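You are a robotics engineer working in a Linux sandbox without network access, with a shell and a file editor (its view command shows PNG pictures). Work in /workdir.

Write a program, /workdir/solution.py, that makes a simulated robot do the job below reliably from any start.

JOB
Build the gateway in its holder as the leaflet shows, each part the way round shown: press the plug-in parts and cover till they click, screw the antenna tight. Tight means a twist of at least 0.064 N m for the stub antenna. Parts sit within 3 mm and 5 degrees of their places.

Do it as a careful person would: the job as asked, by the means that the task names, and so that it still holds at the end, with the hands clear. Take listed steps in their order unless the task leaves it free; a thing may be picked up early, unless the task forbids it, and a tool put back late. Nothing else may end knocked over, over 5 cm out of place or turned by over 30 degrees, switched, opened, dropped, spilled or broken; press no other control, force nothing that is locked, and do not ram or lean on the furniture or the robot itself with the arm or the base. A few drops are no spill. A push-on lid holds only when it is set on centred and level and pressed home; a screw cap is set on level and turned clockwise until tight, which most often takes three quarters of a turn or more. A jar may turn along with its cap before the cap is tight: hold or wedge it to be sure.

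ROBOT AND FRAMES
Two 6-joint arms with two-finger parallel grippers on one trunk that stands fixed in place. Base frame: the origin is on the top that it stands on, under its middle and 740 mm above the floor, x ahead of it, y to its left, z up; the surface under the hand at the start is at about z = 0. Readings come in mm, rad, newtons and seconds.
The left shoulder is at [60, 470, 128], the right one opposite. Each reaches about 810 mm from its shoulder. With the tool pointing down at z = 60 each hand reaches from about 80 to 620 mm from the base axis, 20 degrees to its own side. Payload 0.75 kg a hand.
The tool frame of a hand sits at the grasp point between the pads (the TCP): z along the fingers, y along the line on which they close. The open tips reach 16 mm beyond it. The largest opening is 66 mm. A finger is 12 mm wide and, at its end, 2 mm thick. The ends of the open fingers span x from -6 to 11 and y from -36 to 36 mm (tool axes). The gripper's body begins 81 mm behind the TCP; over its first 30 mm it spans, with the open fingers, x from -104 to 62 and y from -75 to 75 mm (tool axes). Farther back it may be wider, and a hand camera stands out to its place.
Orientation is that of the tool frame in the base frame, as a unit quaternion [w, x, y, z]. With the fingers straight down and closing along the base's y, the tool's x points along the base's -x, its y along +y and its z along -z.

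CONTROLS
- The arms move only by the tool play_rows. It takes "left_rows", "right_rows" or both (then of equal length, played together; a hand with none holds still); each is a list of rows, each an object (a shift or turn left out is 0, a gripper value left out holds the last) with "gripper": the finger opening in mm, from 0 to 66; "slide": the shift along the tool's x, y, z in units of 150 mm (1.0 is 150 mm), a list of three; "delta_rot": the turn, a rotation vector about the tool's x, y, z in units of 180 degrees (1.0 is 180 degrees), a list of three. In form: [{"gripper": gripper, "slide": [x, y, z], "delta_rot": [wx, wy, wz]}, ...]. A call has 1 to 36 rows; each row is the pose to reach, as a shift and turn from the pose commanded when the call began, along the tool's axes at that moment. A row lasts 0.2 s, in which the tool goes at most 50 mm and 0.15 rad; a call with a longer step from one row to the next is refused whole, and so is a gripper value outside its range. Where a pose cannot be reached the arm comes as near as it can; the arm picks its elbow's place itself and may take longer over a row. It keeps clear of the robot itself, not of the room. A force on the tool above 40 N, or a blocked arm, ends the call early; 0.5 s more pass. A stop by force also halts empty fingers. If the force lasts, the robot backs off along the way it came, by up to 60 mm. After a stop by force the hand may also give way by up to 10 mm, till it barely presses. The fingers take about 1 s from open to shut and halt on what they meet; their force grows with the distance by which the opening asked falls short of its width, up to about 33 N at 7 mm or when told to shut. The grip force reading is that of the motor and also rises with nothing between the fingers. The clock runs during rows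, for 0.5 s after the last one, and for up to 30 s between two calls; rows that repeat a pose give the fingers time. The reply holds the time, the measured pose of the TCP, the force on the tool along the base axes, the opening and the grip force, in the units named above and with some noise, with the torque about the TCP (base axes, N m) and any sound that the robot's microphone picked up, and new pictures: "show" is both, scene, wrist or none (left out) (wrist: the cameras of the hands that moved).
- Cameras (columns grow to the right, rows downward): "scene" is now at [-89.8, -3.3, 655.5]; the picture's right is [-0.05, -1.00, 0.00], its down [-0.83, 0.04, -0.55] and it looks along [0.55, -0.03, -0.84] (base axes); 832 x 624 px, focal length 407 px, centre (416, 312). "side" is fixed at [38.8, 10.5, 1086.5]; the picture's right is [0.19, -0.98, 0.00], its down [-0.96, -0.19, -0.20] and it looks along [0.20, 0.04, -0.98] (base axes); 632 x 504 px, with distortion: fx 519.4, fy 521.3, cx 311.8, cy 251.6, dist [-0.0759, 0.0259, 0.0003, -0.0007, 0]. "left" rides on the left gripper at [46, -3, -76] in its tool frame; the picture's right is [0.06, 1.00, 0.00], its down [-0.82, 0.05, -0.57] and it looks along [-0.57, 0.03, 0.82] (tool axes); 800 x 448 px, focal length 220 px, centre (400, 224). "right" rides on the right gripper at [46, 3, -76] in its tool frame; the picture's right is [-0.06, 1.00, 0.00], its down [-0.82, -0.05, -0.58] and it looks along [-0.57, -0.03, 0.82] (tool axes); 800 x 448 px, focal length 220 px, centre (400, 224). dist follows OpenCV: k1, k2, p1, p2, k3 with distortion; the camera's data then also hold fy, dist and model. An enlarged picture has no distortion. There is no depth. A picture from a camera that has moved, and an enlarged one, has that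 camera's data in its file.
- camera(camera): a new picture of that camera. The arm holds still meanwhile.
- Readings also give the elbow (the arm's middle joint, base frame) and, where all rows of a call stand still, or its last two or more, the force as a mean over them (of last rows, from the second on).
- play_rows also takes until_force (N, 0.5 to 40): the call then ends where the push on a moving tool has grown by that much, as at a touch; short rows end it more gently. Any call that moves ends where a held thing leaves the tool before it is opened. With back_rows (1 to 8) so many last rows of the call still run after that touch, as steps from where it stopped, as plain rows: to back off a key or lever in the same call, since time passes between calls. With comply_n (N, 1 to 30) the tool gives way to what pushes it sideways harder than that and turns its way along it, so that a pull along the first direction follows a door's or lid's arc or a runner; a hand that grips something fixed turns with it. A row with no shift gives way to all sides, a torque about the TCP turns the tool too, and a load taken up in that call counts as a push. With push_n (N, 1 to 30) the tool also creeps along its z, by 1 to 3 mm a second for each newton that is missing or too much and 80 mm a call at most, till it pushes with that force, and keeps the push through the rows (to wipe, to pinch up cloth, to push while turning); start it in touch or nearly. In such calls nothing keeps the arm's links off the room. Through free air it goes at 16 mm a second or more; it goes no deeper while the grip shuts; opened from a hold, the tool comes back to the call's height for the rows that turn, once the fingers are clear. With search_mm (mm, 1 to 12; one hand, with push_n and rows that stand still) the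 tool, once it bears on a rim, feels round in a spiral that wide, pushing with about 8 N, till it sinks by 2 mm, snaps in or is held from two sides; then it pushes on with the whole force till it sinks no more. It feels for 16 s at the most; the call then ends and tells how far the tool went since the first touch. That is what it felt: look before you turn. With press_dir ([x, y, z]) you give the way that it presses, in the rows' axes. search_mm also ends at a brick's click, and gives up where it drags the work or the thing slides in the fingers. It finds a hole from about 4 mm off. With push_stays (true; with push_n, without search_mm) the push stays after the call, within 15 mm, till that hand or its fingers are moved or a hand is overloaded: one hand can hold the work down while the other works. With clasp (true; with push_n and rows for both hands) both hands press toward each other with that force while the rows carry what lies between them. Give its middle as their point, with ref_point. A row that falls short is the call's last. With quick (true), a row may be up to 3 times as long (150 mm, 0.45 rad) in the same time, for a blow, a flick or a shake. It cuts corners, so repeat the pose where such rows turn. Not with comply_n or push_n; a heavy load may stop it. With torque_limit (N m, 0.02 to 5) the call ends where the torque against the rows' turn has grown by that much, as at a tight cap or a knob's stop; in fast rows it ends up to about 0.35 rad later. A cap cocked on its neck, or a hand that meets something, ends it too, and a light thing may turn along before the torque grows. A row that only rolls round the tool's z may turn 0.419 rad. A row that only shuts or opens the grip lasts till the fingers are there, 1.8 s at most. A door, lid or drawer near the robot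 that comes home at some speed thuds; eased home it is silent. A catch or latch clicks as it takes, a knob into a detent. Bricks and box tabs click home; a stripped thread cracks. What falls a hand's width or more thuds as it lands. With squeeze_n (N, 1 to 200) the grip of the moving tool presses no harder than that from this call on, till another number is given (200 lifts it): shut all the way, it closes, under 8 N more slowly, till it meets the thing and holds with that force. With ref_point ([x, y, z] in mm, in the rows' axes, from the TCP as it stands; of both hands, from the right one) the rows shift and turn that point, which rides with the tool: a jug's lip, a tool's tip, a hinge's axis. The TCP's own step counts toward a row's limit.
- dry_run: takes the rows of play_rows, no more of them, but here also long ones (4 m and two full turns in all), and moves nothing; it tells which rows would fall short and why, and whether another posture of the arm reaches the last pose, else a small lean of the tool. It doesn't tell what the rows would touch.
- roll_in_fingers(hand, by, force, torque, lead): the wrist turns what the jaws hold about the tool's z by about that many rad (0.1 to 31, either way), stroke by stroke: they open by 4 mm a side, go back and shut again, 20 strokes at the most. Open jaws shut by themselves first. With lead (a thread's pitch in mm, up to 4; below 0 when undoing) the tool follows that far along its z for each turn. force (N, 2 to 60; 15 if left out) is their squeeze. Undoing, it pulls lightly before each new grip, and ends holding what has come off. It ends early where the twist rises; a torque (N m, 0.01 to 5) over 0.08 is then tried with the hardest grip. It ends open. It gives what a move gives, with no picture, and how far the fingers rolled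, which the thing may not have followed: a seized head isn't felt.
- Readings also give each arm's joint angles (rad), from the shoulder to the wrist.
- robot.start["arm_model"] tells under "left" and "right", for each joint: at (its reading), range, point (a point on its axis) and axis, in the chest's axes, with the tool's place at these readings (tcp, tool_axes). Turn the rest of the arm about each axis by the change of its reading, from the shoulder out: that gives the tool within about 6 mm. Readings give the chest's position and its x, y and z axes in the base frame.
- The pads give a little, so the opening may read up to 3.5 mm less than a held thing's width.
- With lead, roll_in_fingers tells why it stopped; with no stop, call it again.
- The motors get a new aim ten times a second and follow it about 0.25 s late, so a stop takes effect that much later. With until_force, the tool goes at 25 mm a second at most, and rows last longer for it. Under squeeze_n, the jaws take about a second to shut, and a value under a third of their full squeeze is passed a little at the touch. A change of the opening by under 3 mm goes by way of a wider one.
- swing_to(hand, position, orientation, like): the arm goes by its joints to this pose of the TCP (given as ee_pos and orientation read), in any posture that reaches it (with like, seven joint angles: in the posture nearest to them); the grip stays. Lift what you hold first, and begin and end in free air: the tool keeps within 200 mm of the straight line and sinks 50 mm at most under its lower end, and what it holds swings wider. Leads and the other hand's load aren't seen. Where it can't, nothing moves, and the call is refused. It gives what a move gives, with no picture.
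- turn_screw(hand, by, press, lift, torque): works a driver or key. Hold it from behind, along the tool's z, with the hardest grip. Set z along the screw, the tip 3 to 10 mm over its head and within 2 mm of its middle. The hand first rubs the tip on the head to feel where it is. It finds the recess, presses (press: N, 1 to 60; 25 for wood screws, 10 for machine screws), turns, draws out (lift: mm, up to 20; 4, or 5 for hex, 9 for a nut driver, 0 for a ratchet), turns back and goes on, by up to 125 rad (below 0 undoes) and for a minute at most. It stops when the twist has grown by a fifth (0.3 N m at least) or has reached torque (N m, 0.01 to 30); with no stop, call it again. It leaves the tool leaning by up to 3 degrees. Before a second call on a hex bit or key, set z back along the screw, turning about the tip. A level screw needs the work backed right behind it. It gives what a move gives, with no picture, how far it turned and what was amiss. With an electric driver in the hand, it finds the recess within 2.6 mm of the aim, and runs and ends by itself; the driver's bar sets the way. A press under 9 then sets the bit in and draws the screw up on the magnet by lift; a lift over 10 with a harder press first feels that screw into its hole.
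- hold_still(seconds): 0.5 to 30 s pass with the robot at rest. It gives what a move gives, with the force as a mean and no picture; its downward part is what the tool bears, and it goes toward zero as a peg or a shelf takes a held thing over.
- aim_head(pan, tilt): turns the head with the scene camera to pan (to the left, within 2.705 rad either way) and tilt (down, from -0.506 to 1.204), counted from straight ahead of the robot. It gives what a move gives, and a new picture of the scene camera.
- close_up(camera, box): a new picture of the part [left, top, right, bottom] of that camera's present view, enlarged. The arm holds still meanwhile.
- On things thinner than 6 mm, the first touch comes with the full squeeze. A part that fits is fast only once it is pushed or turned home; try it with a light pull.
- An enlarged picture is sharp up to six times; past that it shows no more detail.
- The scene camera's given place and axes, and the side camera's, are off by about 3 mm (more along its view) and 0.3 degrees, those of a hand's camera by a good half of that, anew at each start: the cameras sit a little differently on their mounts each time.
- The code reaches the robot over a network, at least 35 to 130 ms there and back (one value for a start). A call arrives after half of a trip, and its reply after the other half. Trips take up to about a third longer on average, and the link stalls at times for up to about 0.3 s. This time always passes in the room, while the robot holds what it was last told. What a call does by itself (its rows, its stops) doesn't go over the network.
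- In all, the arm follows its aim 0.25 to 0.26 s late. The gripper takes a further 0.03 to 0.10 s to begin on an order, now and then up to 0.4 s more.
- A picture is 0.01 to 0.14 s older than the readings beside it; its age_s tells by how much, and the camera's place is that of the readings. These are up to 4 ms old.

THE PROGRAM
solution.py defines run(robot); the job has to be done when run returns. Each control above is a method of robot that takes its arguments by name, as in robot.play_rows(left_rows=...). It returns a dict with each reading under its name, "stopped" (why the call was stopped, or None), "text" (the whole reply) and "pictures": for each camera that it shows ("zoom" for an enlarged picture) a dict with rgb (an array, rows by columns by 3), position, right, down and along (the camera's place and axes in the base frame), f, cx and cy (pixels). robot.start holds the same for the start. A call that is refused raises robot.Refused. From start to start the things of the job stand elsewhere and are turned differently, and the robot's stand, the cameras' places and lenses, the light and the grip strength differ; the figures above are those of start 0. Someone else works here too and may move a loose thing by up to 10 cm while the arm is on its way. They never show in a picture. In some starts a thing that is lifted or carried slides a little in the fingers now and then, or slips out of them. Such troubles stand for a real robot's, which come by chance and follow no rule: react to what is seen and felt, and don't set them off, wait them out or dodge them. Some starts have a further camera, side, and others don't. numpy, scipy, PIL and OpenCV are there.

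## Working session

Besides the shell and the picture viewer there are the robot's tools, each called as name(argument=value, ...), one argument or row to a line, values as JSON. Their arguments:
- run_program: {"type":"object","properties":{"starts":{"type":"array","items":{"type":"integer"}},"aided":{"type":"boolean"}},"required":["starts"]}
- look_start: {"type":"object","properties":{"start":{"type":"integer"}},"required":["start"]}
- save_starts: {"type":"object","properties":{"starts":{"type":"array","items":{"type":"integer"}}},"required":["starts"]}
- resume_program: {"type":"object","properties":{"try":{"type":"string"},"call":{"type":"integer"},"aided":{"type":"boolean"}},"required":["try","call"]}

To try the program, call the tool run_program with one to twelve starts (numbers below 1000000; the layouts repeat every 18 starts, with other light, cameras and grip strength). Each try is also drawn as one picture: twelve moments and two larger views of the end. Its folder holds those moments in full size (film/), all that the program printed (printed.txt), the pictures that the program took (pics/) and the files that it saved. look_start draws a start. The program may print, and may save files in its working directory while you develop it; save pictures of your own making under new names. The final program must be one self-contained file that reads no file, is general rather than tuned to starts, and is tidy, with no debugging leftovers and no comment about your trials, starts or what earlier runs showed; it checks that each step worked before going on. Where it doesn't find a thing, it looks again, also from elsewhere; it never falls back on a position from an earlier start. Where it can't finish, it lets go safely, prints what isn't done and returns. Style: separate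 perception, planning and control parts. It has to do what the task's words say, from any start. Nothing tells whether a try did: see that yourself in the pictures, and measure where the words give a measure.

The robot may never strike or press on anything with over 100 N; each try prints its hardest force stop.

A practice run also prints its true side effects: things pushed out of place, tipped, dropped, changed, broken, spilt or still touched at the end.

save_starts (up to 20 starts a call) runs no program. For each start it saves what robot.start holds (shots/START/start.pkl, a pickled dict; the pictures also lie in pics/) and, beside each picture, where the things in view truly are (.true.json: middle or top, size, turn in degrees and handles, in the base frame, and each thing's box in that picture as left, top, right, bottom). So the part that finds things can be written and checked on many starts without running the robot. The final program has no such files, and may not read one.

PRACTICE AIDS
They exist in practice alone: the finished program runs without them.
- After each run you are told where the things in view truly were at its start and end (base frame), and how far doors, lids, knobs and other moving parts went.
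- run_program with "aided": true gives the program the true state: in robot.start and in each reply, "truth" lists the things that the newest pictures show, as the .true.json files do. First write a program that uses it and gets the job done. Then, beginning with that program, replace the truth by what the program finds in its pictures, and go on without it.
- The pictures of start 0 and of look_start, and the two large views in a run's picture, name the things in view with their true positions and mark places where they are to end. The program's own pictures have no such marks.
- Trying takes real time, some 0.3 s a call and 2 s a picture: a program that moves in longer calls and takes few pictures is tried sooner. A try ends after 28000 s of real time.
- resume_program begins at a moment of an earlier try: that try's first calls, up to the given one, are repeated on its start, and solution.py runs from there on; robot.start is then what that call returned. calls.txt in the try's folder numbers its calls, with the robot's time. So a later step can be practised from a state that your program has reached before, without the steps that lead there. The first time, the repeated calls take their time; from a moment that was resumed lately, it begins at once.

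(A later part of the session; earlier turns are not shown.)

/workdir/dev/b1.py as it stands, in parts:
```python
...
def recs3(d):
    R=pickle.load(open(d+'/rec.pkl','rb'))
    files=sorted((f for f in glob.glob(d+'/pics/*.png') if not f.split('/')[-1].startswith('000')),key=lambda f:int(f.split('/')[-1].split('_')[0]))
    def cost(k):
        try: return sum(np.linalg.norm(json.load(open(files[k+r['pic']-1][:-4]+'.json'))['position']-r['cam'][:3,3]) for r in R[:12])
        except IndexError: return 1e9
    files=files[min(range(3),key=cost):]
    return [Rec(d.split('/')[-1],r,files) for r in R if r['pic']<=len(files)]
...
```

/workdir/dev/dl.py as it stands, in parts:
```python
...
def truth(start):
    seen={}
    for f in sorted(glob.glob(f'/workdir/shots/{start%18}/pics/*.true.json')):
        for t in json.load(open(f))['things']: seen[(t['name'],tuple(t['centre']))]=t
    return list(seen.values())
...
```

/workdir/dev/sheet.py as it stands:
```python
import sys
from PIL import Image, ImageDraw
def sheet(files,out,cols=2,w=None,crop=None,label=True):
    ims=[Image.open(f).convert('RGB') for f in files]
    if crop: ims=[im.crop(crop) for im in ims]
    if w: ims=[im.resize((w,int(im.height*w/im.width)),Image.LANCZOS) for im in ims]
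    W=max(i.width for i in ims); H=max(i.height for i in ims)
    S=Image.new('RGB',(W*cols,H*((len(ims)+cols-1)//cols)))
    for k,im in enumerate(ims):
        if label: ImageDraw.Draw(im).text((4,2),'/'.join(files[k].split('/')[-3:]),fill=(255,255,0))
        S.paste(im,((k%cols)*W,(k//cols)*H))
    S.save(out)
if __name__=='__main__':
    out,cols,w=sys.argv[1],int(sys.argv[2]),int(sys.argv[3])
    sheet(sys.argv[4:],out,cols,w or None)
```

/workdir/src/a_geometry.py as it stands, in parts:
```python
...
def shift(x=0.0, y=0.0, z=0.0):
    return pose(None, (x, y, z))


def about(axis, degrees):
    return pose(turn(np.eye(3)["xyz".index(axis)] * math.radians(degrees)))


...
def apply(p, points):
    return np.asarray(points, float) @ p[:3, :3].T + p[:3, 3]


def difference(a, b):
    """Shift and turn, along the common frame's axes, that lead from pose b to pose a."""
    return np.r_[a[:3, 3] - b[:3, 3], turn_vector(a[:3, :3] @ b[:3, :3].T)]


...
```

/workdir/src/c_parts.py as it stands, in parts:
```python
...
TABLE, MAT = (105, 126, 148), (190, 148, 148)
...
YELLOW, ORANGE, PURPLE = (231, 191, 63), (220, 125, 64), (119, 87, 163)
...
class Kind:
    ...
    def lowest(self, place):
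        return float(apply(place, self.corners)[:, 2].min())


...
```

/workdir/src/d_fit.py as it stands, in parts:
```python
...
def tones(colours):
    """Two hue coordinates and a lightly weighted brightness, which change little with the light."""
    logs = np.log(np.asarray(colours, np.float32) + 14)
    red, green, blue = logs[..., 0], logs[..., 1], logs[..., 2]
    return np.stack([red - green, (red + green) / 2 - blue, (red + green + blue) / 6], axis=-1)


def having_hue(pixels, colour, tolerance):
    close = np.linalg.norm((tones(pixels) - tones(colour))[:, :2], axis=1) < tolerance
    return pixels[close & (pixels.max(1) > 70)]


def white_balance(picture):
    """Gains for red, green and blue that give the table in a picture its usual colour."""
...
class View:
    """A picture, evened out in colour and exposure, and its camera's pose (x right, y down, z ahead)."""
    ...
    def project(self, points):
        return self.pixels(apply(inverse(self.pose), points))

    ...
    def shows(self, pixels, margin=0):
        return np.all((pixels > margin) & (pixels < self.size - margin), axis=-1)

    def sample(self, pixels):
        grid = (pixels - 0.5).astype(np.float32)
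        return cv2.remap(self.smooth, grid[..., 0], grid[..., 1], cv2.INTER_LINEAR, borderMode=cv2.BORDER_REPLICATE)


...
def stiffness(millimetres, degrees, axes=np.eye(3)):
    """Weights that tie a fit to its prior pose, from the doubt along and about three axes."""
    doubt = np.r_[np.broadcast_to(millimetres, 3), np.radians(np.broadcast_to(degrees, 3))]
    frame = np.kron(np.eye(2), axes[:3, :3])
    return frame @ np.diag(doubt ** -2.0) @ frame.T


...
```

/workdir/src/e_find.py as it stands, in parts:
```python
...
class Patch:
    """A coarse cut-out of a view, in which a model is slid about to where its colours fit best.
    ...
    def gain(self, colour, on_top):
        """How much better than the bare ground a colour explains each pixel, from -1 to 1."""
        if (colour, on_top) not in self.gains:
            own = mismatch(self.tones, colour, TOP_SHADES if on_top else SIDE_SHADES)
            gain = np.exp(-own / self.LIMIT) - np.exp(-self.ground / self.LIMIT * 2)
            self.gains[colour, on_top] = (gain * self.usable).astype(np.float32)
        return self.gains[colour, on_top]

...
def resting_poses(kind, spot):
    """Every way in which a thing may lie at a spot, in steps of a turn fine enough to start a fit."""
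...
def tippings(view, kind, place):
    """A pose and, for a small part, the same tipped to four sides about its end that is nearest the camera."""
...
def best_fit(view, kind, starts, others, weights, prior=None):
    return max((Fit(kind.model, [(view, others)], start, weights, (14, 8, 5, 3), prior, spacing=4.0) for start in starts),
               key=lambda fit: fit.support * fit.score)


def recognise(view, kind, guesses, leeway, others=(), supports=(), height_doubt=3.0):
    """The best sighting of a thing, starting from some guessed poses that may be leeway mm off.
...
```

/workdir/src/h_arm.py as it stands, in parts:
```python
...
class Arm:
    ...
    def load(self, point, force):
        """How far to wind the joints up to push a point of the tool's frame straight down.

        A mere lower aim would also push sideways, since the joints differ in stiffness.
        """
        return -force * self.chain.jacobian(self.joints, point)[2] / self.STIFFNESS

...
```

```bash
cd /workdir && head -70 runs/036_start4/printed.txt | cut -c1-230
```

```text
 25.9  fixed o001 0.87 n316 [-1.1 -4.1 -1.7][-0.2 1.2 0.7] doubt [0.25 0.35]
 34.0 SURVEY main bo [62 113 16] | input m [64 -316 7] lean13 | radio m [345 -384 8] | relay [362 118 8] | relay [70 -104 10] | backup  [363 12 10] | cover [304 305 19] | signal  [73 21 15] | power t [148 -319 10] lean91 | stub an
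 34.0 STATE 29
 34.0 plan main board [62 113 0] left w28 open44 tilt0 seat cost 0.0 0.2s
 44.6  fixed o002 0.83 n361 [-5.7 -5.8 2.4][-2.6 1.1 2.8] doubt [0.20 0.32]
 46.6  fixed o003 0.92 n311 [0.2 -1.2 0.2][0.2 0.1 0.0] doubt [0.28 0.28]
 46.6  fixed o004 0.86 n457 [-0.1 -0.0 0.1][-0.0 -0.2 -0.0] doubt [0.16 0.16]
 49.6  lying o005 [0.2 -2.2 -0.1] turn 0 lean 0.4 low -0.6
 49.6 plan main board [62 110 -0] left w28 open44 tilt0 seat cost 0.0 0.2s
 52.6  settle x1 [-1.1 0.0 0.5][-0.1 -0.2 -0.3]
 52.6  again o006 0.78 [-0.1 -0.5 0.8][-0.1 -0.0 -0.0] 
 54.5  settle x1 [0.0 -0.8 0.1][-0.2 -0.0 0.2]
 58.8  gripped off by [0.0 0.0 0.3] gap 27.0
 65.7  held o007 0.82 [0.5 0.0 0.7][-0.2 -0.0 0.1] gap 27.0 TRUE-est [0.4 -0.6 0.1] yaw -91.0 tilt 0 foot 51.0
 67.9  settle x1 [0.1 0.3 -1.9][0.1 0.0 -0.2]
 67.9  held o008 0.81 [0.0 -0.0 -0.1][0.0 0.1 -0.0] gap 27.0 TRUE-est [-0.0 -0.2 -0.0] yaw -90.0 tilt 0 foot 26.0
 74.2  settle x4 [-0.2 -0.0 -1.3][0.1 -0.0 0.1]
 79.7  descend [0.1 0.1 -0.5][0.1 0.0 -0.0] aim -2.0 F [1.3 -2.3 7.3] -
 84.4  fixed o009 0.90 n234 [0.3 1.4 -0.6][-0.2 0.5 -0.2] doubt [0.15 0.26]
 84.4  again o010 0.76 [-0.7 0.1 -1.3][0.6 0.1 0.1] TRUE-est [0.9 -1.0 2.0] yaw -90.0 tilt 0 foot 17.0
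 84.4 CHECK main board True TRUE-est [0.0 -0.9 0.0] yaw -90.0 tilt 0 foot 17.0
 84.4 STATE 61
 84.4 plan input module [63 -315 0] right w22 open28 tilt30 STAGE[315 -210 0] cost 10.9 1.0s
 90.5   text: right hand out of reach, approached as far as the arm can: row 13 (row 13: the arm would meet the robot's body; short by 13.0 mm and 0.017 rad)
Setback with the input module: the right arm was stopped: out of reach
100.8 SURVEY input m [64 -316 7] lean13 | radio m [345 -384 8] | relay [362 118 8] | relay [71 -105 10] | backup  [363 12 10] | cover [304 305 19] | signal  [73 21 15] | power t [148 -319 10] lean91 | stub an [244 -259 32]
100.8 STATE 78
100.8 plan input module [63 -315 0] right w22 open28 tilt30 STAGE[315 -280 0] cost 10.9 0.9s
113.7  fixed o011 0.76 n541 [-2.2 -0.4 -0.9][0.0 -0.9 -0.1] doubt [0.21 0.24]
113.7   text: right hand out of reach, approached as far as the arm can: row 16 (row 16: the arm would meet the robot's body; short by 13.0 mm and 0.035 rad)
Setback with the input module: the right arm was stopped: out of reach
125.4 SURVEY input m [64 -316 7] lean13 | radio m [345 -384 8] | relay [362 118 8] | relay [71 -105 10] | backup  [363 12 9] | cover [304 305 19] | signal  [73 21 15] | power t [148 -319 10] lean91 | stub an [244 -259 31]
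125.4 STATE 96
125.4 plan input module [63 -315 0] right w22 open28 tilt30 STAGE[315 -280 0] cost 11.0 1.2s
138.6  fixed o012 0.77 n538 [0.4 0.1 0.1][-0.0 0.0 0.1] doubt [0.21 0.23]
138.6   text: right hand out of reach, approached as far as the arm can: row 16 (row 16: the arm would meet the robot's body; short by 13.0 mm and 0.035 rad)
Setback with the input module: the right arm was stopped: out of reach
150.1 SURVEY input m [64 -316 7] lean13 | radio m [345 -384 8] | relay [362 118 8] | relay [71 -105 10] | backup  [363 12 10] | cover [304 305 19] | signal  [74 21 14] | power t [148 -320 9] lean91 | stub an [244 -259 31]
150.1 STATE 115
150.1 plan input module [63 -315 0] right w22 open28 tilt30 STAGE[315 -280 0] cost 11.0 1.0s
163.8  fixed o013 0.78 n543 [0.0 -0.3 -0.0][-0.1 -0.2 0.0] doubt [0.21 0.23]
163.8   text: right hand out of reach, approached as far as the arm can: row 16 (row 16: the arm would meet the robot's body; short by 14.0 mm and 0.035 rad)
Setback with the input module: the right arm was stopped: out of reach
175.3 SURVEY input m [64 -316 7] lean13 | radio m [345 -384 8] | relay [362 118 8] | relay [71 -105 10] | backup  [363 12 10] | cover [304 305 19] | signal  [73 21 15] | power t [148 -319 10] lean91 | stub an [244 -259 32]
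175.3 STATE 133
175.3 plan input module [63 -315 0] right w22 open28 tilt30 STAGE[315 -280 0] cost 11.0 1.0s
188.3  fixed o014 0.77 n545 [0.0 0.2 0.1][0.1 0.1 0.1] doubt [0.21 0.23]
188.3   text: right hand out of reach, approached as far as the arm can: row 16 (row 16: the arm would meet the robot's body; short by 12.0 mm and 0.035 rad)
Setback with the input module: the right arm was stopped: out of reach
200.1 SURVEY input m [64 -316 7] lean13 | radio m [345 -384 7] | relay [362 118 8] | relay [71 -105 10] | backup  [362 12 10] | cover [304 305 19] | signal  [73 21 15] | power t [148 -320 9] lean91 | stub an [244 -259 31]
200.1 STATE 152
200.1 plan input module [63 -315 0] right w22 open28 tilt30 STAGE[315 -280 0] cost 11.0 1.2s
214.0  fixed o015 0.77 n545 [0.1 -0.1 -0.2][-0.1 0.1 -0.1] doubt [0.20 0.23]
214.0   text: right hand out of reach, approached as far as the arm can: row 16 (row 16: the arm would meet the robot's body; short by 12.0 mm and 0.035 rad)
Setback with the input module: the right arm was stopped: out of reach
225.6 SURVEY input m [64 -316 7] lean13 | radio m [345 -384 8] | relay [362 118 8] | relay [71 -105 10] | backup  [363 12 10] | cover [304 305 19] | signal  [73 21 15] | power t [148 -319 10] lean91 | stub an [244 -259 32]
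225.6 STATE 171
225.6 plan input module [63 -315 0] right w22 open28 tilt30 STAGE[315 -280 0] cost 11.0 1.2s
240.9  fixed o016 0.78 n538 [-0.1 0.1 0.1][0.2 0.1 -0.1] doubt [0.21 0.24]
240.9   text: right hand out of reach, approached as far as the arm can: row 16 (row 16: the arm would meet the robot's body; short by 13.0 mm and 0.035 rad)
Setback with the input module: the right arm was stopped: out of reach
252.6 SURVEY input m [64 -316 7] lean13 | radio m [345 -384 8] | relay [362 118 8] | relay [71 -105 10] | backup  [363 12 10] | cover [304 305 19] | signal  [73 21 15] | power t [148 -320 9] lean91 | stub an [244 -259 32]
252.6 STATE 190
252.6 plan input module [63 -315 0] right w22 open28 tilt30 STAGE[315 -280 0] cost 11.0 1.3s
268.5  fixed o017 0.77 n540 [0.1 0.1 0.0][-0.1 -0.1 0.0] doubt [0.21 0.24]
268.5   text: right hand out of reach, approached as far as the arm can: row 16 (row 16: the arm would meet the robot's body; short by 13.0 mm and 0.035 rad)
Setback with the input module: the right arm was stopped: out of reach
280.4 SURVEY input m [64 -316 7] lean13 | radio m [345 -384 8] | relay [362 118 8] | relay [71 -105 10] | backup  [362 12 10] | cover [304 305 19] | signal  [73 21 15] | power t [148 -319 9] lean91 | stub an [244 -259 31]
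280.4 STATE 208
280.4 plan input module [63 -315 0] right w22 open28 tilt30 STAGE[315 -280 0] cost 11.0 1.3s
```

```bash
cd /workdir && head -150 runs/036_start5/printed.txt | cut -c1-230
```

```text
  9.6 SURVEY main bo [24 153 16] | input m [269 -106 9] lean9 | radio m [169 -313 10] | relay [285 -408 5] | relay [384 99 8] | backup  [351 16 9] | cover [322 263 19] | signal  [37 -144 14] | power t [318 -233 16] | stub an [316 
  9.6 STATE 21
  9.6 plan main board [24 152 0] left w22 open38 tilt0 seat cost 0.5 0.2s
 26.1  fixed o001 0.85 n367 [5.3 0.3 1.3][0.8 -1.2 1.4] doubt [0.21 0.31]
 28.5  fixed o002 0.79 n302 [-0.9 -0.0 0.2][-0.1 -0.2 -0.2] doubt [0.19 0.21]
 28.5  fixed o003 0.77 n413 [-0.3 -0.3 0.5][0.1 -0.1 0.2] doubt [0.11 0.12]
 33.8  lying o004 [2.3 1.7 -1.2] turn 0 lean 0.4 low -1.7
 33.8 plan main board [26 154 -1] left w22 open38 tilt0 seat cost 0.6 0.2s
 36.6  settle x1 [-0.2 -1.4 0.4][-0.1 -0.0 -0.0]
 36.6  again o005 0.77 [0.4 0.0 0.6][-0.2 -0.0 0.1] 
 38.5  settle x1 [0.1 -0.8 0.7][-0.2 0.1 -0.2]
 42.9  gripped off by [-0.3 0.0 0.2] gap 21.2
 50.6  held o006 0.77 [0.1 0.0 -0.1][0.2 -0.3 0.0] gap 21.2 TRUE-est [0.2 -0.5 1.3] yaw -90.0 tilt 0 foot 50.0
 53.0  settle x1 [-0.7 0.3 -2.4][0.2 -0.1 0.1]
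 53.0  held o007 0.77 [-0.0 -0.0 0.0][-0.0 0.0 0.0] gap 21.2 TRUE-est [-0.2 -0.3 0.7] yaw -90.0 tilt 0 foot 26.0
 60.5  settle x5 [0.5 0.2 -0.6][-0.2 0.0 -0.0]
 65.9  descend [0.6 0.4 -1.3][-0.2 0.0 -0.1] aim -2.0 F [0.9 -2.4 5.4] -
 70.5  fixed o008 0.74 n288 [0.4 0.5 -0.6][-0.2 0.1 -0.2] doubt [0.14 0.20]
 70.5  again o009 0.81 [0.6 -0.2 -1.3][0.1 -0.1 0.1] TRUE-est [-0.5 0.3 1.4] yaw -90.0 tilt 0 foot 17.0
 70.5 CHECK main board True TRUE-est [0.0 0.1 0.0] yaw -90.0 tilt 0 foot 17.0
 70.5 STATE 53
 70.5 plan input module [269 -107 2] right w22 open28 tilt0 seat cost 0.1 0.3s
 80.9  fixed o010 0.77 n582 [3.4 -4.2 0.6][-0.7 2.2 -3.8] doubt [0.19 0.22]
 84.4  lying o011 [-0.1 0.0 -0.0] turn 2 lean 10.6 low -2.2
 84.4 plan input module [269 -107 2] right w22 open28 tilt0 seat cost 0.3 0.3s
 87.9  settle x1 [0.6 1.1 0.9][0.1 -0.1 0.3]
 87.9  again o012 0.79 [-0.4 0.5 0.8][-0.1 0.1 0.3] 
 91.4  settle x2 [0.8 0.3 -0.0][-0.1 0.1 0.0]
 94.8  gripped off by [-0.7 0.0 -0.1] gap 21.9
100.1  held o013 0.84 [0.2 -0.1 0.0][0.5 0.1 -0.0] gap 21.9 TRUE-est [1.3 -0.0 1.1] yaw -90.0 tilt 0 foot 52.0
100.1  fixed o014 0.70 n147 [-0.5 -0.8 -0.2][0.4 -0.4 0.0] doubt [0.30 0.49]
104.5  settle x2 [0.4 0.7 -0.1][-0.2 0.1 -0.0]
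104.5  held o015 0.86 [0.1 0.3 -0.2][-1.0 0.1 -0.0] gap 21.9 TRUE-est [0.4 -0.6 1.4] yaw -90.0 tilt 1 foot 27.0
104.5  fixed o016 0.70 n175 [0.1 -0.1 0.1][-0.1 -0.1 -0.1] doubt [0.19 0.31]
106.9  settle x1 [-0.1 -0.2 -1.1][-0.1 -0.1 -0.2]
109.7   text: heard: snap
110.9  descend [-0.3 -0.1 -0.7][-0.3 0.1 -0.3] aim -2.0 F [-1.5 -3.6 -1.7] click
115.1  fixed o017 0.74 n232 [-0.5 -0.5 -1.1][0.4 -0.1 0.0] doubt [0.24 0.38]
115.1  again o018 0.84 [-0.1 0.1 -0.9][-0.5 -0.0 -0.5] TRUE-est [0.6 -1.1 0.8] yaw -91.0 tilt 0 foot 20.0
115.1 CHECK input module True TRUE-est [0.5 -1.0 -0.1] yaw -91.0 tilt 0 foot 20.0
115.1 STATE 82
115.1 plan radio module [169 -313 3] right w22 open28 tilt20 seat cost 3.9 0.2s
119.9  lying o019 [1.9 3.1 2.8] turn 1 lean 0.7 low 5.5
119.9 plan radio module [171 -309 6] right w22 open28 tilt20 seat cost 3.9 0.2s
123.0  settle x1 [-0.1 1.7 1.4][0.5 0.1 -0.1]
123.0  again o020 0.88 [0.0 0.1 0.4][0.3 0.1 -0.1] 
126.5  settle x2 [0.6 -0.2 0.3][0.1 -0.0 0.0]
130.2  gripped off by [-0.4 0.0 0.5] gap 21.9
138.2  held o021 0.82 [0.0 -0.0 -0.2][-0.0 0.1 -0.0] gap 21.9 TRUE-est [0.5 -0.5 1.0] yaw -90.0 tilt 0 foot 49.0
138.2  fixed o022 0.68 n114 [-0.5 0.0 1.1][0.2 0.1 -0.1] doubt [0.44 0.68]
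142.4  settle x2 [1.0 -1.0 -0.6][-0.1 0.0 -0.0]
142.4  held o023 0.78 [0.0 -0.0 -0.0][0.2 0.1 0.1] gap 21.9 TRUE-est [0.6 -1.0 1.0] yaw -90.0 tilt 0 foot 27.0
142.4  fixed o024 0.67 n143 [0.3 0.1 -0.0][-0.1 -0.0 -0.0] doubt [0.29 0.42]
144.9  settle x1 [-0.1 -0.0 -1.0][0.0 0.0 -0.2]
148.9  descend [-0.0 1.1 -0.9][0.3 -0.1 0.2] aim -2.0 F [3.3 8.9 1.2] -
148.9   text: heard: snap
149.9  bear 6 r0.0 [-0.3 -0.3 -1.9][-0.1 -0.0 0.3] F [3.0 9.9 9.1] click
154.1  fixed o025 0.68 n166 [-0.1 -0.1 -0.4][0.0 0.3 0.1] doubt [0.37 0.64]
154.1  again o026 0.84 [-0.1 -0.4 -2.2][-1.3 -0.6 0.1] TRUE-est [0.6 -0.7 2.2] yaw -90.0 tilt 0 foot 20.0
154.1 CHECK radio module True TRUE-est [0.5 -1.0 -0.1] yaw -90.0 tilt 0 foot 20.0
154.1 STATE 109
154.1 plan relay [285 -408 -3] right w20 open36 tilt10 seat cost 0.4 0.5s
160.7  lying o027 [1.3 2.6 2.6] turn 180 lean 0.8 low -0.2
160.7 plan relay [286 -405 -0] right w20 open36 tilt10 seat cost 0.5 0.5s
164.4  settle x1 [1.0 1.0 1.8][0.1 -0.5 -0.3]
164.4  again o028 0.77 [0.0 0.3 0.5][0.1 -0.3 -0.0] 
166.2  settle x1 [0.7 -0.4 0.3][-0.0 -0.1 0.2]
170.1  gripped off by [0.2 0.0 -1.0] gap 18.9
179.3  held o029 0.69 [-0.1 -0.0 0.5][0.1 0.9 0.1] gap 18.9 TRUE-est [0.2 -1.3 0.2] yaw -90.0 tilt 1 foot 48.0
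179.3  fixed o030 0.69 n153 [0.8 0.2 0.5][0.0 -0.6 -0.4] doubt [0.45 0.65]
185.0  settle x3 [-1.0 0.8 0.4][-0.0 -0.3 -0.1]
185.0  held o031 0.70 [0.0 -0.0 -0.0][-0.0 -0.0 0.0] gap 18.9 TRUE-est [0.9 -0.8 1.2] yaw -90.0 tilt 1 foot 28.0
185.0  fixed o032 0.66 n140 [-0.0 0.2 0.3][0.1 -0.0 -0.1] doubt [0.31 0.38]
194.4  settle x6 [0.4 -0.5 0.6][-0.0 -0.1 -0.1]
197.0   text: heard: snap
198.2  descend [-0.2 -0.1 -1.3][-0.0 0.0 0.1] aim -2.0 F [-2.7 -8.0 3.2] click
202.4  fixed o033 0.66 n219 [-1.1 0.2 -0.5][-0.5 0.1 0.4] doubt [0.31 0.42]
202.4  again o034 0.76 [-0.0 -0.2 -0.4][-0.1 -0.3 -0.2] TRUE-est [0.0 -0.8 0.4] yaw -90.0 tilt 0 foot 20.0
202.4 CHECK relay True TRUE-est [0.0 -1.0 -0.0] yaw -90.0 tilt 0 foot 20.0
202.4 STATE 140
202.4 plan relay [384 99 -0] left w20 open36 tilt0 seat cost 0.0 0.5s
213.8  lying o035 LOST
Setback with the relay: it is not where it was
221.9 SURVEY relay [384 99 7] | backup  [352 17 8] | cover [322 263 19] | signal  [37 -144 13] | power t [318 -233 16] | stub an [317 -307 31]
221.9 STATE 153
221.9 plan relay [384 99 -1] left w20 open36 tilt0 seat cost 0.0 0.5s
230.9  fixed o036 0.73 n512 [-0.0 -1.8 -0.7][0.8 -0.2 0.3] doubt [0.21 0.24]
234.6  lying o037 LOST
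Setback with the relay: it is not where it was
253.2  fixed o038 0.74 n532 [-0.3 0.6 0.2][-0.2 -0.1 0.1] doubt [0.20 0.23]
322.9 SURVEY relay MISSING | backup  [351 16 9] | cover [322 263 19] | signal  [37 -144 13] | power t [318 -234 16] | stub an [316 -306 32]
322.9 STATE 207
Setback with the relay: it was not found
354.5  fixed o039 0.76 n492 [0.3 0.3 -0.2][-0.1 -0.1 0.0] doubt [0.21 0.23]
409.7 SURVEY relay MISSING | backup  [351 17 9] | cover [322 263 19] | signal  [37 -144 14] | power t [318 -234 16] | stub an [316 -307 32]
409.7 STATE 256
Setback with the relay: it was not found
441.6  fixed o040 0.76 n492 [-0.2 -0.1 -0.1][-0.1 -0.1 0.0] doubt [0.21 0.23]
497.2 SURVEY relay MISSING | backup  [351 16 9] | cover [322 263 19] | signal  [37 -144 14] | power t [318 -234 16] | stub an [316 -306 32]
497.2 STATE 306
Setback with the relay: it was not found
528.9  fixed o041 0.76 n496 [0.0 0.2 0.1][0.0 0.0 -0.1] doubt [0.21 0.23]
583.3 SURVEY relay MISSING | backup  [351 17 9] | cover [322 263 19] | signal  [37 -144 13] | power t [318 -233 17] | stub an [317 -307 31]
583.3 STATE 356
Setback with the relay: it was not found
613.3  fixed o042 0.75 n495 [-0.1 -0.1 0.0][0.0 0.1 0.1] doubt [0.21 0.23]
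666.9 SURVEY relay MISSING | backup  [351 17 9] | cover [322 263 19] | signal  [37 -144 14] | power t [318 -233 16] | stub an [316 -307 32]
666.9 STATE 406
Setback with the relay: it was not found
698.3  fixed o043 0.76 n487 [0.1 -0.4 0.0][-0.1 0.1 -0.1] doubt [0.21 0.23]
751.8 SURVEY relay MISSING | backup  [351 16 9] | cover [322 263 19] | signal  [37 -144 14] | power t [318 -234 16] | stub an [316 -307 31]
751.8 STATE 456
Setback with the relay: it was not found
781.2  fixed o044 0.75 n487 [-0.1 0.2 0.1][0.1 -0.1 0.1] doubt [0.21 0.23]
833.4 SURVEY relay MISSING | backup  [351 16 9] | cover [322 263 19] | signal  [37 -144 13] | power t [318 -234 16] | stub an [316 -306 32]
833.4 STATE 506
Setback with the relay: it was not found
862.9  fixed o045 0.76 n494 [0.1 0.0 -0.1][-0.0 0.1 -0.1] doubt [0.21 0.23]
916.3 SURVEY relay MISSING | backup  [352 17 8] | cover [322 263 19] | signal  [37 -144 14] | power t [318 -234 16] | stub an [316 -306 32]
916.3 STATE 556
Setback with the relay: it was not found
947.1  fixed o046 0.75 n490 [-0.1 0.1 0.1][0.0 -0.1 0.0] doubt [0.21 0.23]
1000.3 SURVEY relay MISSING | backup  [352 17 8] | cover [322 263 19] | signal  [37 -144 14] | power t [318 -233 16] | stub an [316 -307 31]
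1000.3 STATE 606
Setback with the relay: it was not found
1030.6  fixed o047 0.77 n492 [0.1 -0.1 -0.1][-0.2 0.0 -0.1] doubt [0.21 0.23]
1083.9 SURVEY relay MISSING | backup  [351 16 9] | cover [322 263 19] | signal  [37 -144 13] | power t [318 -234 16] | stub an [317 -307 31]
1083.9 STATE 656
Setback with the relay: it was not found
1115.0  fixed o048 0.76 n486 [0.0 0.1 0.1][0.1 -0.1 0.1] doubt [0.21 0.23]
1169.0 SURVEY relay MISSING | backup  [351 17 9] | cover [322 263 19] | signal  [37 -144 14] | power t [318 -234 16] | stub an [316 -307 32]
1169.0 STATE 706
Setback with the relay: it was not found
1198.6  fixed o049 0.76 n483 [0.0 -0.1 0.2][-0.1 -0.0 -0.1] doubt [0.21 0.23]
1251.5 SURVEY relay MISSING | backup  [351 17 9] | cover [322 263 19] | signal  [37 -144 13] | power t [318 -233 16] | stub an [316 -306 32]
1251.5 STATE 756
Setback with the relay: it was not found
1282.0  fixed o050 0.77 n492 [0.0 -0.2 -0.3][0.3 0.1 0.1] doubt [0.21 0.23]
1336.0 SURVEY relay MISSING | backup  [352 17 8] | cover [322 263 19] | signal  [37 -144 14] | power t [318 -233 16] | stub an [317 -307 31]
1336.0 STATE 806
Setback with the relay: it was not found
Not fitted: relay, backup cell, cover, signal terminal, power terminal, stub antenna
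```

View /workdir/runs/036_start4/film.png

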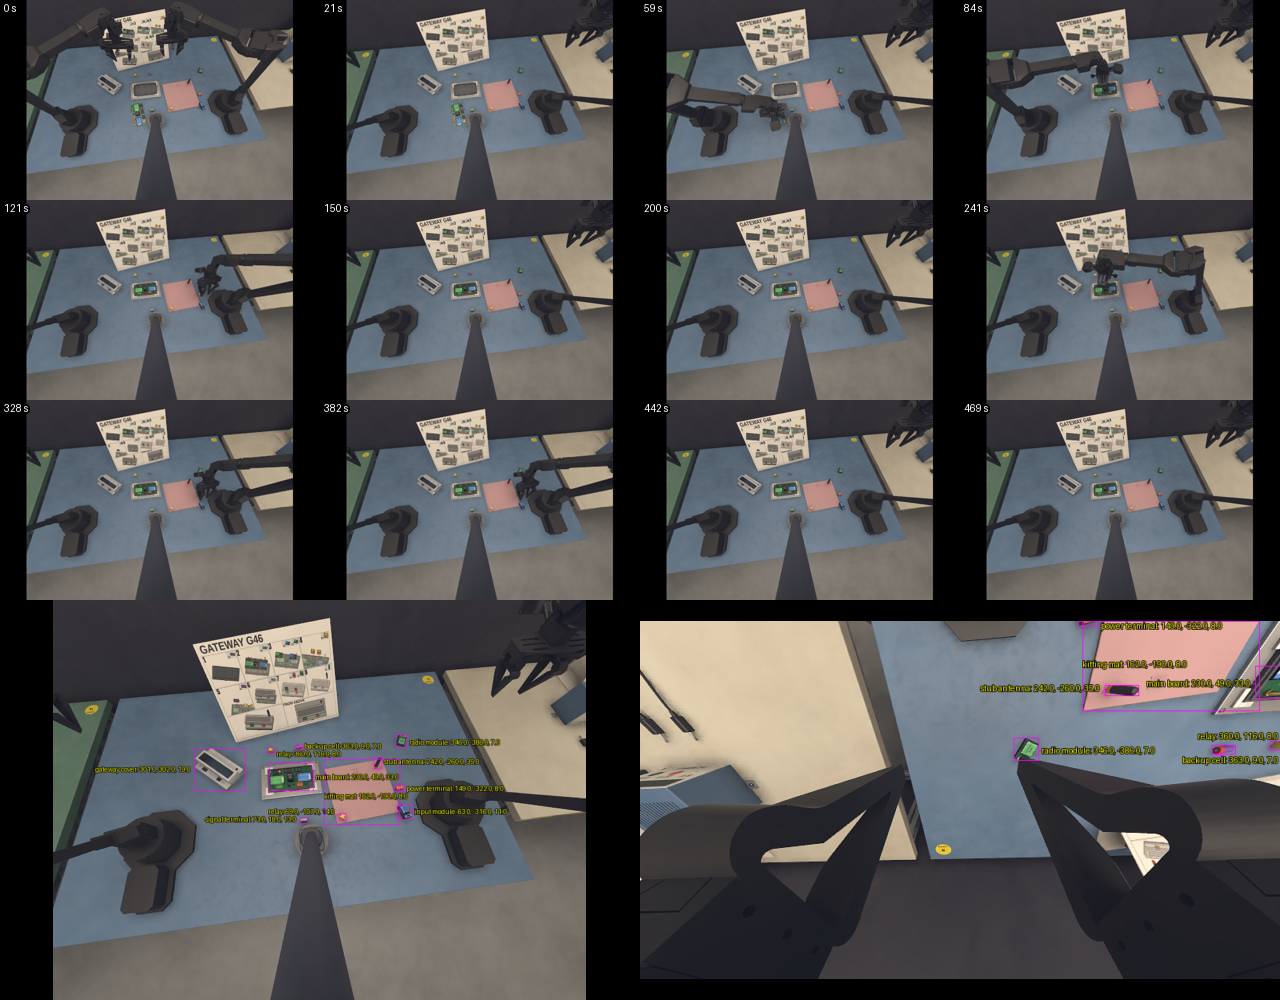

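```bash
cd /workdir && ls runs/036_start5 | head -80 | tr '\n' ' ' && python3 dev/sheet.py view/a.png 2 800 runs/036_start5/o035* runs/036_start5/o037* runs/036_start5/o027* runs/036_start5/o036* && cat dev/rp.py dev/b1.py
```

```text
calls.txt film film.png o001_fixed.jpg o002_fixed.jpg o003_fixed.jpg o004_lyingmainboard.jpg o005_againmainboard.jpg o006_heldmainboard.jpg o007_heldmainboard.jpg o008_fixed.jpg o009_againmainboard.jpg o010_fixed.jpg o011_lyinginputmodule.jpg o012_againinputmodule.jpg o013_heldinputmodule.jpg o014_fixed.jpg o015_heldinputmodule.jpg o016_fixed.jpg o017_fixed.jpg o018_againinputmodule.jpg o019_lyingradiomodule.jpg o020_againradiomodule.jpg o021_heldradiomodule.jpg o022_fixed.jpg o023_heldradiomodule.jpg o024_fixed.jpg o025_fixed.jpg o026_againradiomodule.jpg o027_lyingrelay.jpg o028_againrelay.jpg o029_heldrelay.jpg o030_fixed.jpg o031_heldrelay.jpg o032_fixed.jpg o033_fixed.jpg o034_againrelay.jpg o035_lyingrelay.jpg o036_fixed.jpg o037_lyingrelay.jpg o038_fixed.jpg o039_fixed.jpg o040_fixed.jpg o041_fixed.jpg o042_fixed.jpg o043_fixed.jpg o044_fixed.jpg o045_fixed.jpg o046_fixed.jpg o047_fixed.jpg o048_fixed.jpg o049_fixed.jpg o050_fixed.jpg pics printed.txt rec.pkl settles.pkl solution.py state_021.pkl state_053.pkl state_082.pkl state_109.pkl state_140.pkl state_153.pkl state_207.pkl state_256.pkl state_306.pkl state_356.pkl state_406.pkl state_456.pkl state_506.pkl state_556.pkl state_606.pkl state_656.pkl state_706.pkl state_756.pkl state_806.pkl from lib import *
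BY={k.name:k for k in KINDS.values()}
ORDER=[LEAFLET,HOLDER]+[k for k,_ in STEPS]
class Rec:
    def __init__(s,run,r,files):
        s.__dict__.update(r); s.run=run; s.file=files[r['pic']-1]
        s.kind=next((k for k in BY.values() if s.name.endswith(k.name)),None); s.fingers=[(finger_model(s.gap),s.tool)]
        s.holder=s.things[1][0]
    @property
    def view(s): return View(loadpic(s.file),s.balance,s.cam)
    def assembly(s,for_kind=None):
        m=Model(); m.add(HOLDER.model,np.eye(4),1.0 if for_kind in (None,BOARD,COVER) else .1)
        for (k,seat),(p,f) in zip(STEPS,s.things[2:]):
            if f: m.add(k.model,seat,.5 if k.small else 1.)
        return m
    def others(s): return [(k.model,p) for k,(p,f) in zip(ORDER,s.things) if p is not None and (f or k is not s.kind)]
    def err(s,place,kind=None):
        kind=kind or s.kind; n=int(s.run.split('start')[1]); H=[t for t in truth(n) if t['name']=='gateway housing'][0]
        H=shift(H['centre'][0]+1,H['centre'][1],0)@about('z',H['yaw']); c=apply(H@inverse(s.holder)@place,kind.corners); mid=(c.min(0)+c.max(0))/2
        T=[t for t in s.truth or [] if KINDS.get(t['name']) is kind]
        return min((t['centre']-mid for t in T),key=np.linalg.norm) if T else np.full(3,np.nan)
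def recs(n):
    d=glob.glob('/workdir/runs/%03d_*'%n)[0]; R=pickle.load(open(d+'/rec.pkl','rb'))
    files=sorted((f for f in glob.glob(d+'/pics/*.png') if not f.split('/')[-1].startswith('000')),key=lambda f:int(f.split('/')[-1].split('_')[0]))
    def cost(k):
        try: return sum(np.linalg.norm(json.load(open(files[k+r['pic']-1][:-4]+'.json'))['position']-r['cam'][:3,3]) for r in R[:12])
        except IndexError: return 1e9
    files=files[min(range(3),key=cost):]
    return [Rec(d.split('/')[-1],r,files) for r in R]
np.set_printoptions(precision=1,suppress=True,linewidth=200)
from rp import *
import sys
def strength_variant(mode):
    src=open('/workdir/src/d_fit.py').read()
    if mode=='sqrt': src=src.replace("slope = profile[:, 3:-1] - profile[:, 1:-3]","level = 23 * np.sqrt(profile + 4)\n        slope = level[:, 3:-1] - level[:, 1:-3]")
    if mode=='sqrt10': src=src.replace("slope = profile[:, 3:-1] - profile[:, 1:-3]","level = 23 * np.sqrt(profile + 4)\n        slope = level[:, 3:-1] - level[:, 1:-3]").replace('14 ** 2','10 ** 2')
    if mode=='t9': src=src.replace('14 ** 2','9 ** 2')
    exec(src,globals())
def recs3(d):
    R=pickle.load(open(d+'/rec.pkl','rb'))
    files=sorted((f for f in glob.glob(d+'/pics/*.png') if not f.split('/')[-1].startswith('000')),key=lambda f:int(f.split('/')[-1].split('_')[0]))
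    def cost(k):
        try: return sum(np.linalg.norm(json.load(open(files[k+r['pic']-1][:-4]+'.json'))['position']-r['cam'][:3,3]) for r in R[:12])
        except IndexError: return 1e9
    files=files[min(range(3),key=cost):]
    return [Rec(d.split('/')[-1],r,files) for r in R if r['pic']<=len(files)]
if __name__=='__main__':
  R=[r for r in recs3('/workdir/runs/031_start1') if r.n>=106]+[r for r in recs3('/workdir/runs/031_start3') if 10<=r.n<=111]
  print(len(R), max(np.linalg.norm(json.load(open(r.file[:-4]+'.json'))['position']-r.cam[:3,3]) for r in R))
  for mode in ('now','sqrt','sqrt10','t9'):
    strength_variant(mode); S={}
    for r in R:
        v=r.view
        if r.name=='fixed':
            load=[(BY[r.hold[0]].screen,r.tool@r.hold[1])] if r.hold else []
            f=Fit(r.assembly(BY[r.hold[0]] if r.hold else None),[(v,r.fingers+load)],r.pose,stiffness(2,.7),(7,4,3)); key='fixed'
            g=Fit(r.assembly(BY[r.hold[0]] if r.hold else None),[(v,r.fingers+load)],shift(20,17,0)@r.pose@about('z',8),stiffness(2,.7),(7,4,3))
        elif r.name[:4] in('held','agai'):
            f=Fit(r.kind.model,[(v,r.fingers)],r.pose,stiffness(3,4),(7,4,3),spacing=4.); key=r.kind.name
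            g=Fit(r.kind.model,[(v,r.fingers)],shift(9,7,0)@r.pose@about('z',35),stiffness(3,4),(14,8,5,3),spacing=4.)
        else: continue
        S.setdefault(key,[]).append((f.score,g.score))
    print(mode,' | '.join('%s %.2f/%.2f (%.2f/%.2f)'%(k[:6],np.mean(np.array(v)[:,0]),np.min(np.array(v)[:,0]),np.mean(np.array(v)[:,1]),np.max(np.array(v)[:,1])) for k,v in S.items()))
```

View /workdir/view/a.png

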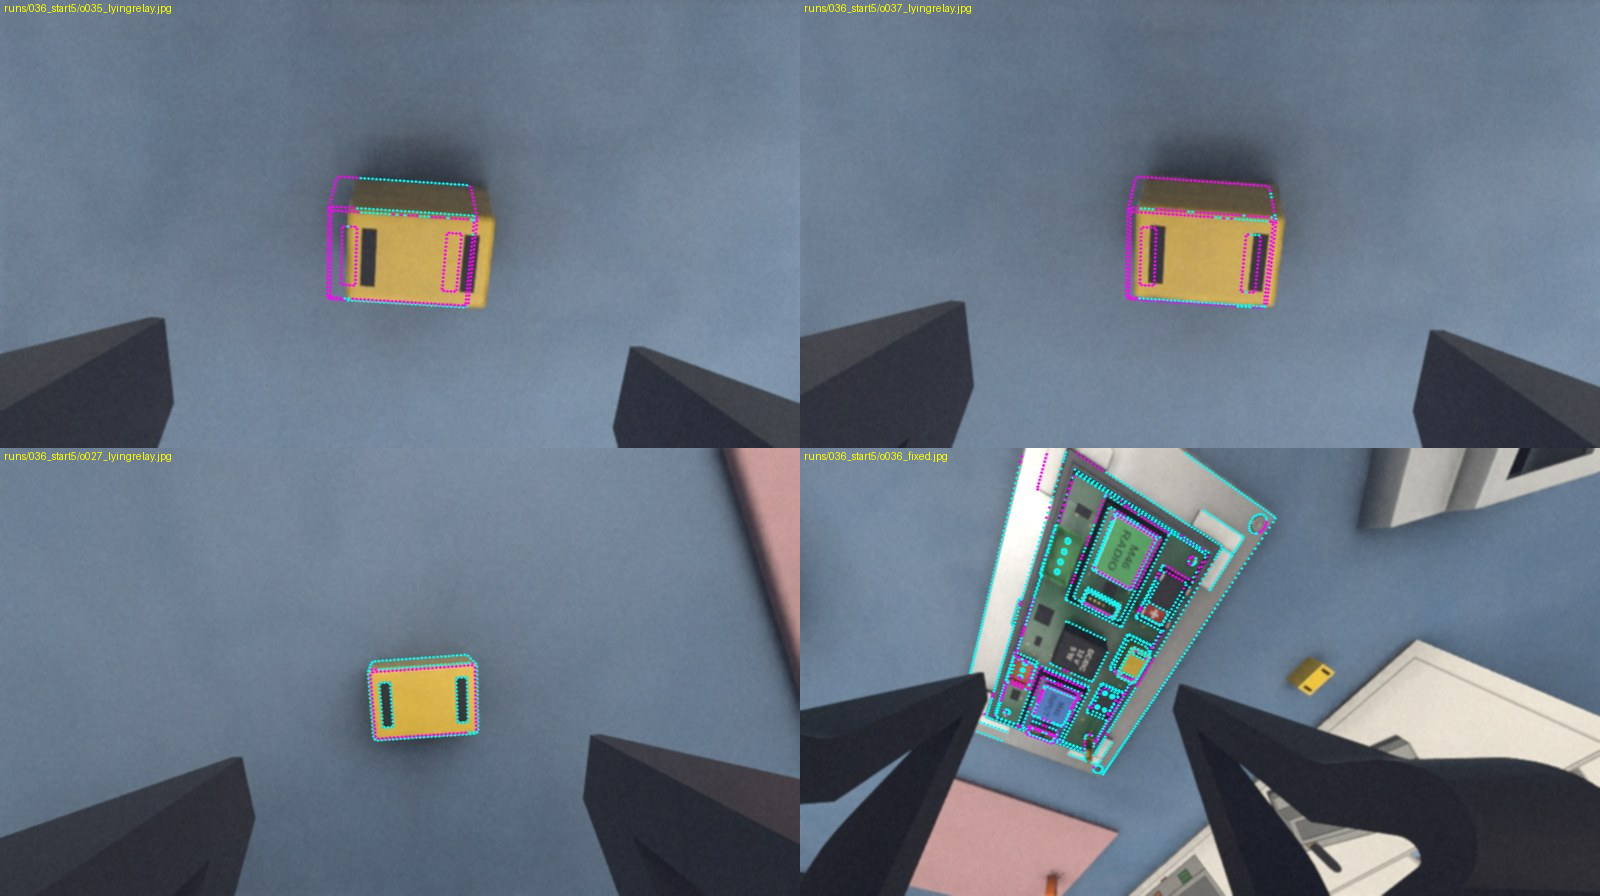

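```bash
cd /workdir/dev && cat > g2.py <<'EOF'
from b1 import *
R=recs3('/workdir/runs/036_start5')
for r in R:
    if r.n in (35,37,27):
        v=r.view; kind=r.kind; prior=r.prior
        print(r.n,r.file,np.linalg.norm(json.load(open(r.file[:-4]+'.json'))['position']-r.cam[:3,3]))
        others=r.fingers+r.others()
        middle=apply(prior,kind.middle)
        guesses=[prior]+resting_poses(kind,np.r_[middle[:2],kind.lowest(prior)])
        s=recognise(v,kind,guesses,18,others,[],8.0)
        print(s.edges,s.fill,difference(s.pose,prior))
        p=Patch(v,middle,kind.span,18,others); print(p.usable.mean(), p.ground.mean(), p.gain(YELLOW,True).max(), p.gain(YELLOW,False).max())
        f=best_fit(v,kind,tippings(v,kind,s.pose),others,stiffness(8,6)); print(f.score)
        print(v.smooth[250,420],v.smooth[100,100], r.balance)
EOF
python3 g2.py
```

```text
27 /workdir/runs/036_start5/pics/133_zoom.png 5.657536503564445
0.8478909677398616 0.5256047974631751 [ 1.3  2.7  2.6 -0.   0.  -3.1]
0.987590027700831 0.03403884 0.89859843 0.8957545
0.8495723855796053
[215.8 177.7  74.6] [111.5 127.5 146.8] [1.1 1.  1. ]
35 /workdir/runs/036_start5/pics/170_zoom.png 4.477849427151637
0.8759874636403183 0.1138854149761036 [-0.6 -2.6 -1.4  0.   0.  -3.1]
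0.9228808864265928 0.020361606 0.6765598 0.6544086
0.8784962401059012
[203.4 168.4  91.5] [108.1 126.4 145.4] [1. 1. 1.]
37 /workdir/runs/036_start5/pics/185_zoom.png 2.9270779357596575
0.87861411934516 0.09590593335276183 [ 0.1 -1.4 -0.6 -0.   0.   3.1]
0.921994459833795 0.020157333 0.587965 0.58537745
0.8794336390933867
[201.7 171.2  91.8] [108.4 127.6 145.1] [1. 1. 1.]
```

```bash
cd /workdir/dev && cat dl.py && cat > g3.py <<'EOF'
from lib import *
np.set_printoptions(precision=2,suppress=True,linewidth=200)
tT,tM=tones(TABLE)[:2],tones(MAT)[:2]
print(tT,tM,tones(YELLOW),tones((203,168,91)))
for s in range(18):
    st=pickle.load(open(f'/workdir/shots/{s}/start.pkl','rb')); mat=[t for t in truth(s) if t['name']=='kitting mat'][0]; o=[]
    for cam in ('scene','left','right'):
        p=st['pictures'][cam]; b=white_balance(p); v=View(p,b)
        pts=apply(shift(*mat['centre'][:2],7)@about('z',mat['yaw']),np.array([(x,y,0) for x in range(-90,91,6) for y in range(-90,91,6)],float))
        px=v.project(pts); px=px[v.shows(px,3)]
        c=v.sample(px[None])[0] if len(px) else np.zeros((0,3)); c=having_hue(c,MAT,0.3) if len(c) else c
        if len(c)>30:
            t=np.median(tones(c),0)[:2]-tT; d=tM-tT; o.append('%s s=%.2f x=%+.2f n=%3d'%(cam,t@d/(d@d),np.cross(d,t)/(d@d),len(c)))
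        else: o.append('%s ------------------- '%cam)
        o[-1]+=' '+str(b/b.mean())
    print(s,' | '.join(o))
EOF
python3 g3.py 2>&1 | grep -v Warn
```

```text
import numpy as np, json, pickle, glob, cv2
from PIL import Image
from explib import *
def loadpic(path):
    j=json.load(open(path[:-4]+'.json')); j={k:(np.array(v) if isinstance(v,list) else v) for k,v in j.items()}
    j['rgb']=np.array(Image.open(path).convert('RGB')); return j
def runpics(run):
    """pictures of an experiment with the log entry that took them"""
    L=pickle.load(open(f'/workdir/runs/{run}/log.pkl','rb'))
    files=sorted(f for f in glob.glob(f'/workdir/runs/{run}/pics/*.png') if not f.split('/')[-1].startswith('000'))
    E=[e for e in L if e['pics']]
    assert len(E)==len(files),(len(E),len(files))
    return list(zip(files,E))
def truth(start):
    seen={}
    for f in sorted(glob.glob(f'/workdir/shots/{start%18}/pics/*.true.json')):
        for t in json.load(open(f))['things']: seen[(t['name'],tuple(t['centre']))]=t
    return list(seen.values())
def Tof(R,p):
    T=np.eye(4); T[:3,:3]=R; T[:3,3]=p; return T
def ortho(c,T,x0,x1,y0,y1,z,s,grid=10):
    xs=np.arange(x0,x1,1/s); ys=np.arange(y1,y0,-1/s); X_,Y_=np.meshgrid(xs,ys)
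    P=np.stack([X_,Y_,X_*0+z],-1)@T[:3,:3].T+T[:3,3]-c['position']
    d=P@c['along']; u=c['cx']+c['f']*(P@c['right'])/d-.5; v=c['cy']+c['f']*(P@c['down'])/d-.5
    im=cv2.remap(c['rgb'],u.astype('f4'),v.astype('f4'),cv2.INTER_CUBIC)
    if grid:
        ov=im.copy()
        for x in np.arange(np.ceil(x0/grid)*grid,x1,grid):
            i=int(round((x-x0)*s)); cv2.line(ov,(i,0),(i,im.shape[0]),(255,255,0),1); cv2.putText(im,'%g'%x,(i+2,12),0,.4,(255,255,255))
        for y in np.arange(np.ceil(y0/grid)*grid,y1,grid):
            i=int(round((y1-y)*s)); cv2.line(ov,(0,i),(im.shape[1],i),(255,255,0),1); cv2.putText(im,'%g'%y,(2,i-2),0,.4,(255,255,255))
        im=cv2.addWeighted(im,.72,ov,.28,0)
    return im
  t=np.median(tones(c),0)[:2]-tT; d=tM-tT; o.append('%s s=%.2f x=%+.2f n=%3d'%(cam,t@d/(d@d),np.cross(d,t)/(d@d),len(c)))
[-0.16 -0.23] [0.23 0.12] [0.18 1.07 2.53] [0.18 0.64 2.54]
0 scene s=0.98 x=+0.01 n=925 [1.02 1.   0.98] | left -------------------  [1.02 1.   0.98] | right s=1.01 x=+0.02 n=894 [1.05 1.   0.95]
1 scene s=1.02 x=+0.02 n=940 [0.98 1.   1.02] | left s=1.01 x=+0.02 n=783 [0.98 1.01 1.02] | right s=1.02 x=+0.01 n=908 [0.98 1.   1.01]
2 scene s=1.00 x=+0.00 n=923 [0.99 1.   1.02] | left s=1.02 x=+0.01 n=748 [0.95 1.   1.05] | right s=0.99 x=+0.02 n=928 [0.98 1.01 1.01]
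3 scene s=1.00 x=+0.02 n=960 [0.96 1.01 1.04] | left s=1.01 x=+0.02 n=413 [0.97 1.02 1.01] | right s=0.99 x=+0.02 n=931 [0.93 1.03 1.03]
4 scene s=0.99 x=+0.02 n=950 [0.93 1.   1.06] | left s=0.99 x=+0.01 n= 45 [0.93 1.   1.07] | right s=0.99 x=+0.02 n=147 [0.94 1.   1.06]
5 scene s=1.01 x=+0.02 n=931 [1.   0.99 1.01] | left s=1.01 x=+0.02 n= 65 [0.98 1.   1.02] | right s=1.01 x=+0.02 n=493 [1.02 1.   0.98]
6 scene s=1.02 x=+0.02 n=949 [1.03 1.   0.97] | left s=1.00 x=+0.01 n=497 [0.99 1.   1.  ] | right s=1.01 x=+0.02 n=770 [1.01 1.   0.99]
7 scene s=1.00 x=+0.01 n=959 [0.94 1.   1.06] | left s=1.00 x=+0.01 n=875 [0.97 1.   1.03] | right s=1.00 x=+0.02 n=778 [0.99 1.01 1.  ]
8 scene s=1.02 x=+0.01 n=937 [0.95 0.98 1.07] | left s=1.02 x=+0.01 n=787 [0.98 1.01 1.01] | right s=1.00 x=+0.02 n=828 [0.93 1.   1.07]
9 scene s=1.01 x=+0.01 n=933 [1.   1.   1.01] | left s=0.98 x=+0.01 n=445 [0.93 1.   1.06] | right s=1.01 x=+0.01 n=925 [0.93 1.01 1.06]
10 scene s=0.99 x=+0.01 n=920 [0.96 1.   1.04] | left s=1.02 x=+0.01 n=850 [0.99 0.99 1.02] | right s=1.01 x=+0.01 n=728 [1.01 1.   0.99]
11 scene s=0.98 x=+0.01 n=948 [0.99 1.01 1.  ] | left s=1.04 x=+0.01 n=505 [1.   1.01 0.99] | right s=0.97 x=+0.03 n=784 [0.96 1.02 1.02]
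12 scene s=1.00 x=+0.01 n=943 [0.96 1.   1.04] | left s=1.00 x=+0.01 n=193 [1.03 0.99 0.98] | right s=0.99 x=+0.01 n=744 [0.96 1.   1.04]
13 scene s=0.99 x=+0.01 n=903 [0.99 1.   1.01] | left s=0.99 x=+0.02 n=267 [0.99 1.01 1.  ] | right s=0.99 x=+0.02 n=640 [0.95 1.01 1.03]
14 scene s=1.00 x=+0.01 n=941 [1.07 0.99 0.94] | left s=0.98 x=+0.01 n=191 [0.96 1.   1.03] | right s=0.99 x=+0.03 n=941 [0.95 1.01 1.04]
15 scene s=0.56 x=-0.10 n=958 [0.88 0.99 1.13] | left -------------------  [0.98 0.99 1.04] | right s=0.98 x=+0.01 n=230 [0.98 1.   1.02]
16 scene s=1.00 x=+0.01 n=934 [0.96 1.01 1.03] | left s=1.02 x=+0.01 n=274 [1.02 0.99 0.99] | right s=0.98 x=+0.02 n=247 [0.98 1.   1.01]
17 scene s=1.01 x=+0.02 n=940 [0.97 1.   1.03] | left s=1.00 x=+0.01 n=551 [0.98 1.01 1.01] | right s=1.00 x=+0.02 n=940 [1.01 1.   1.  ]
```

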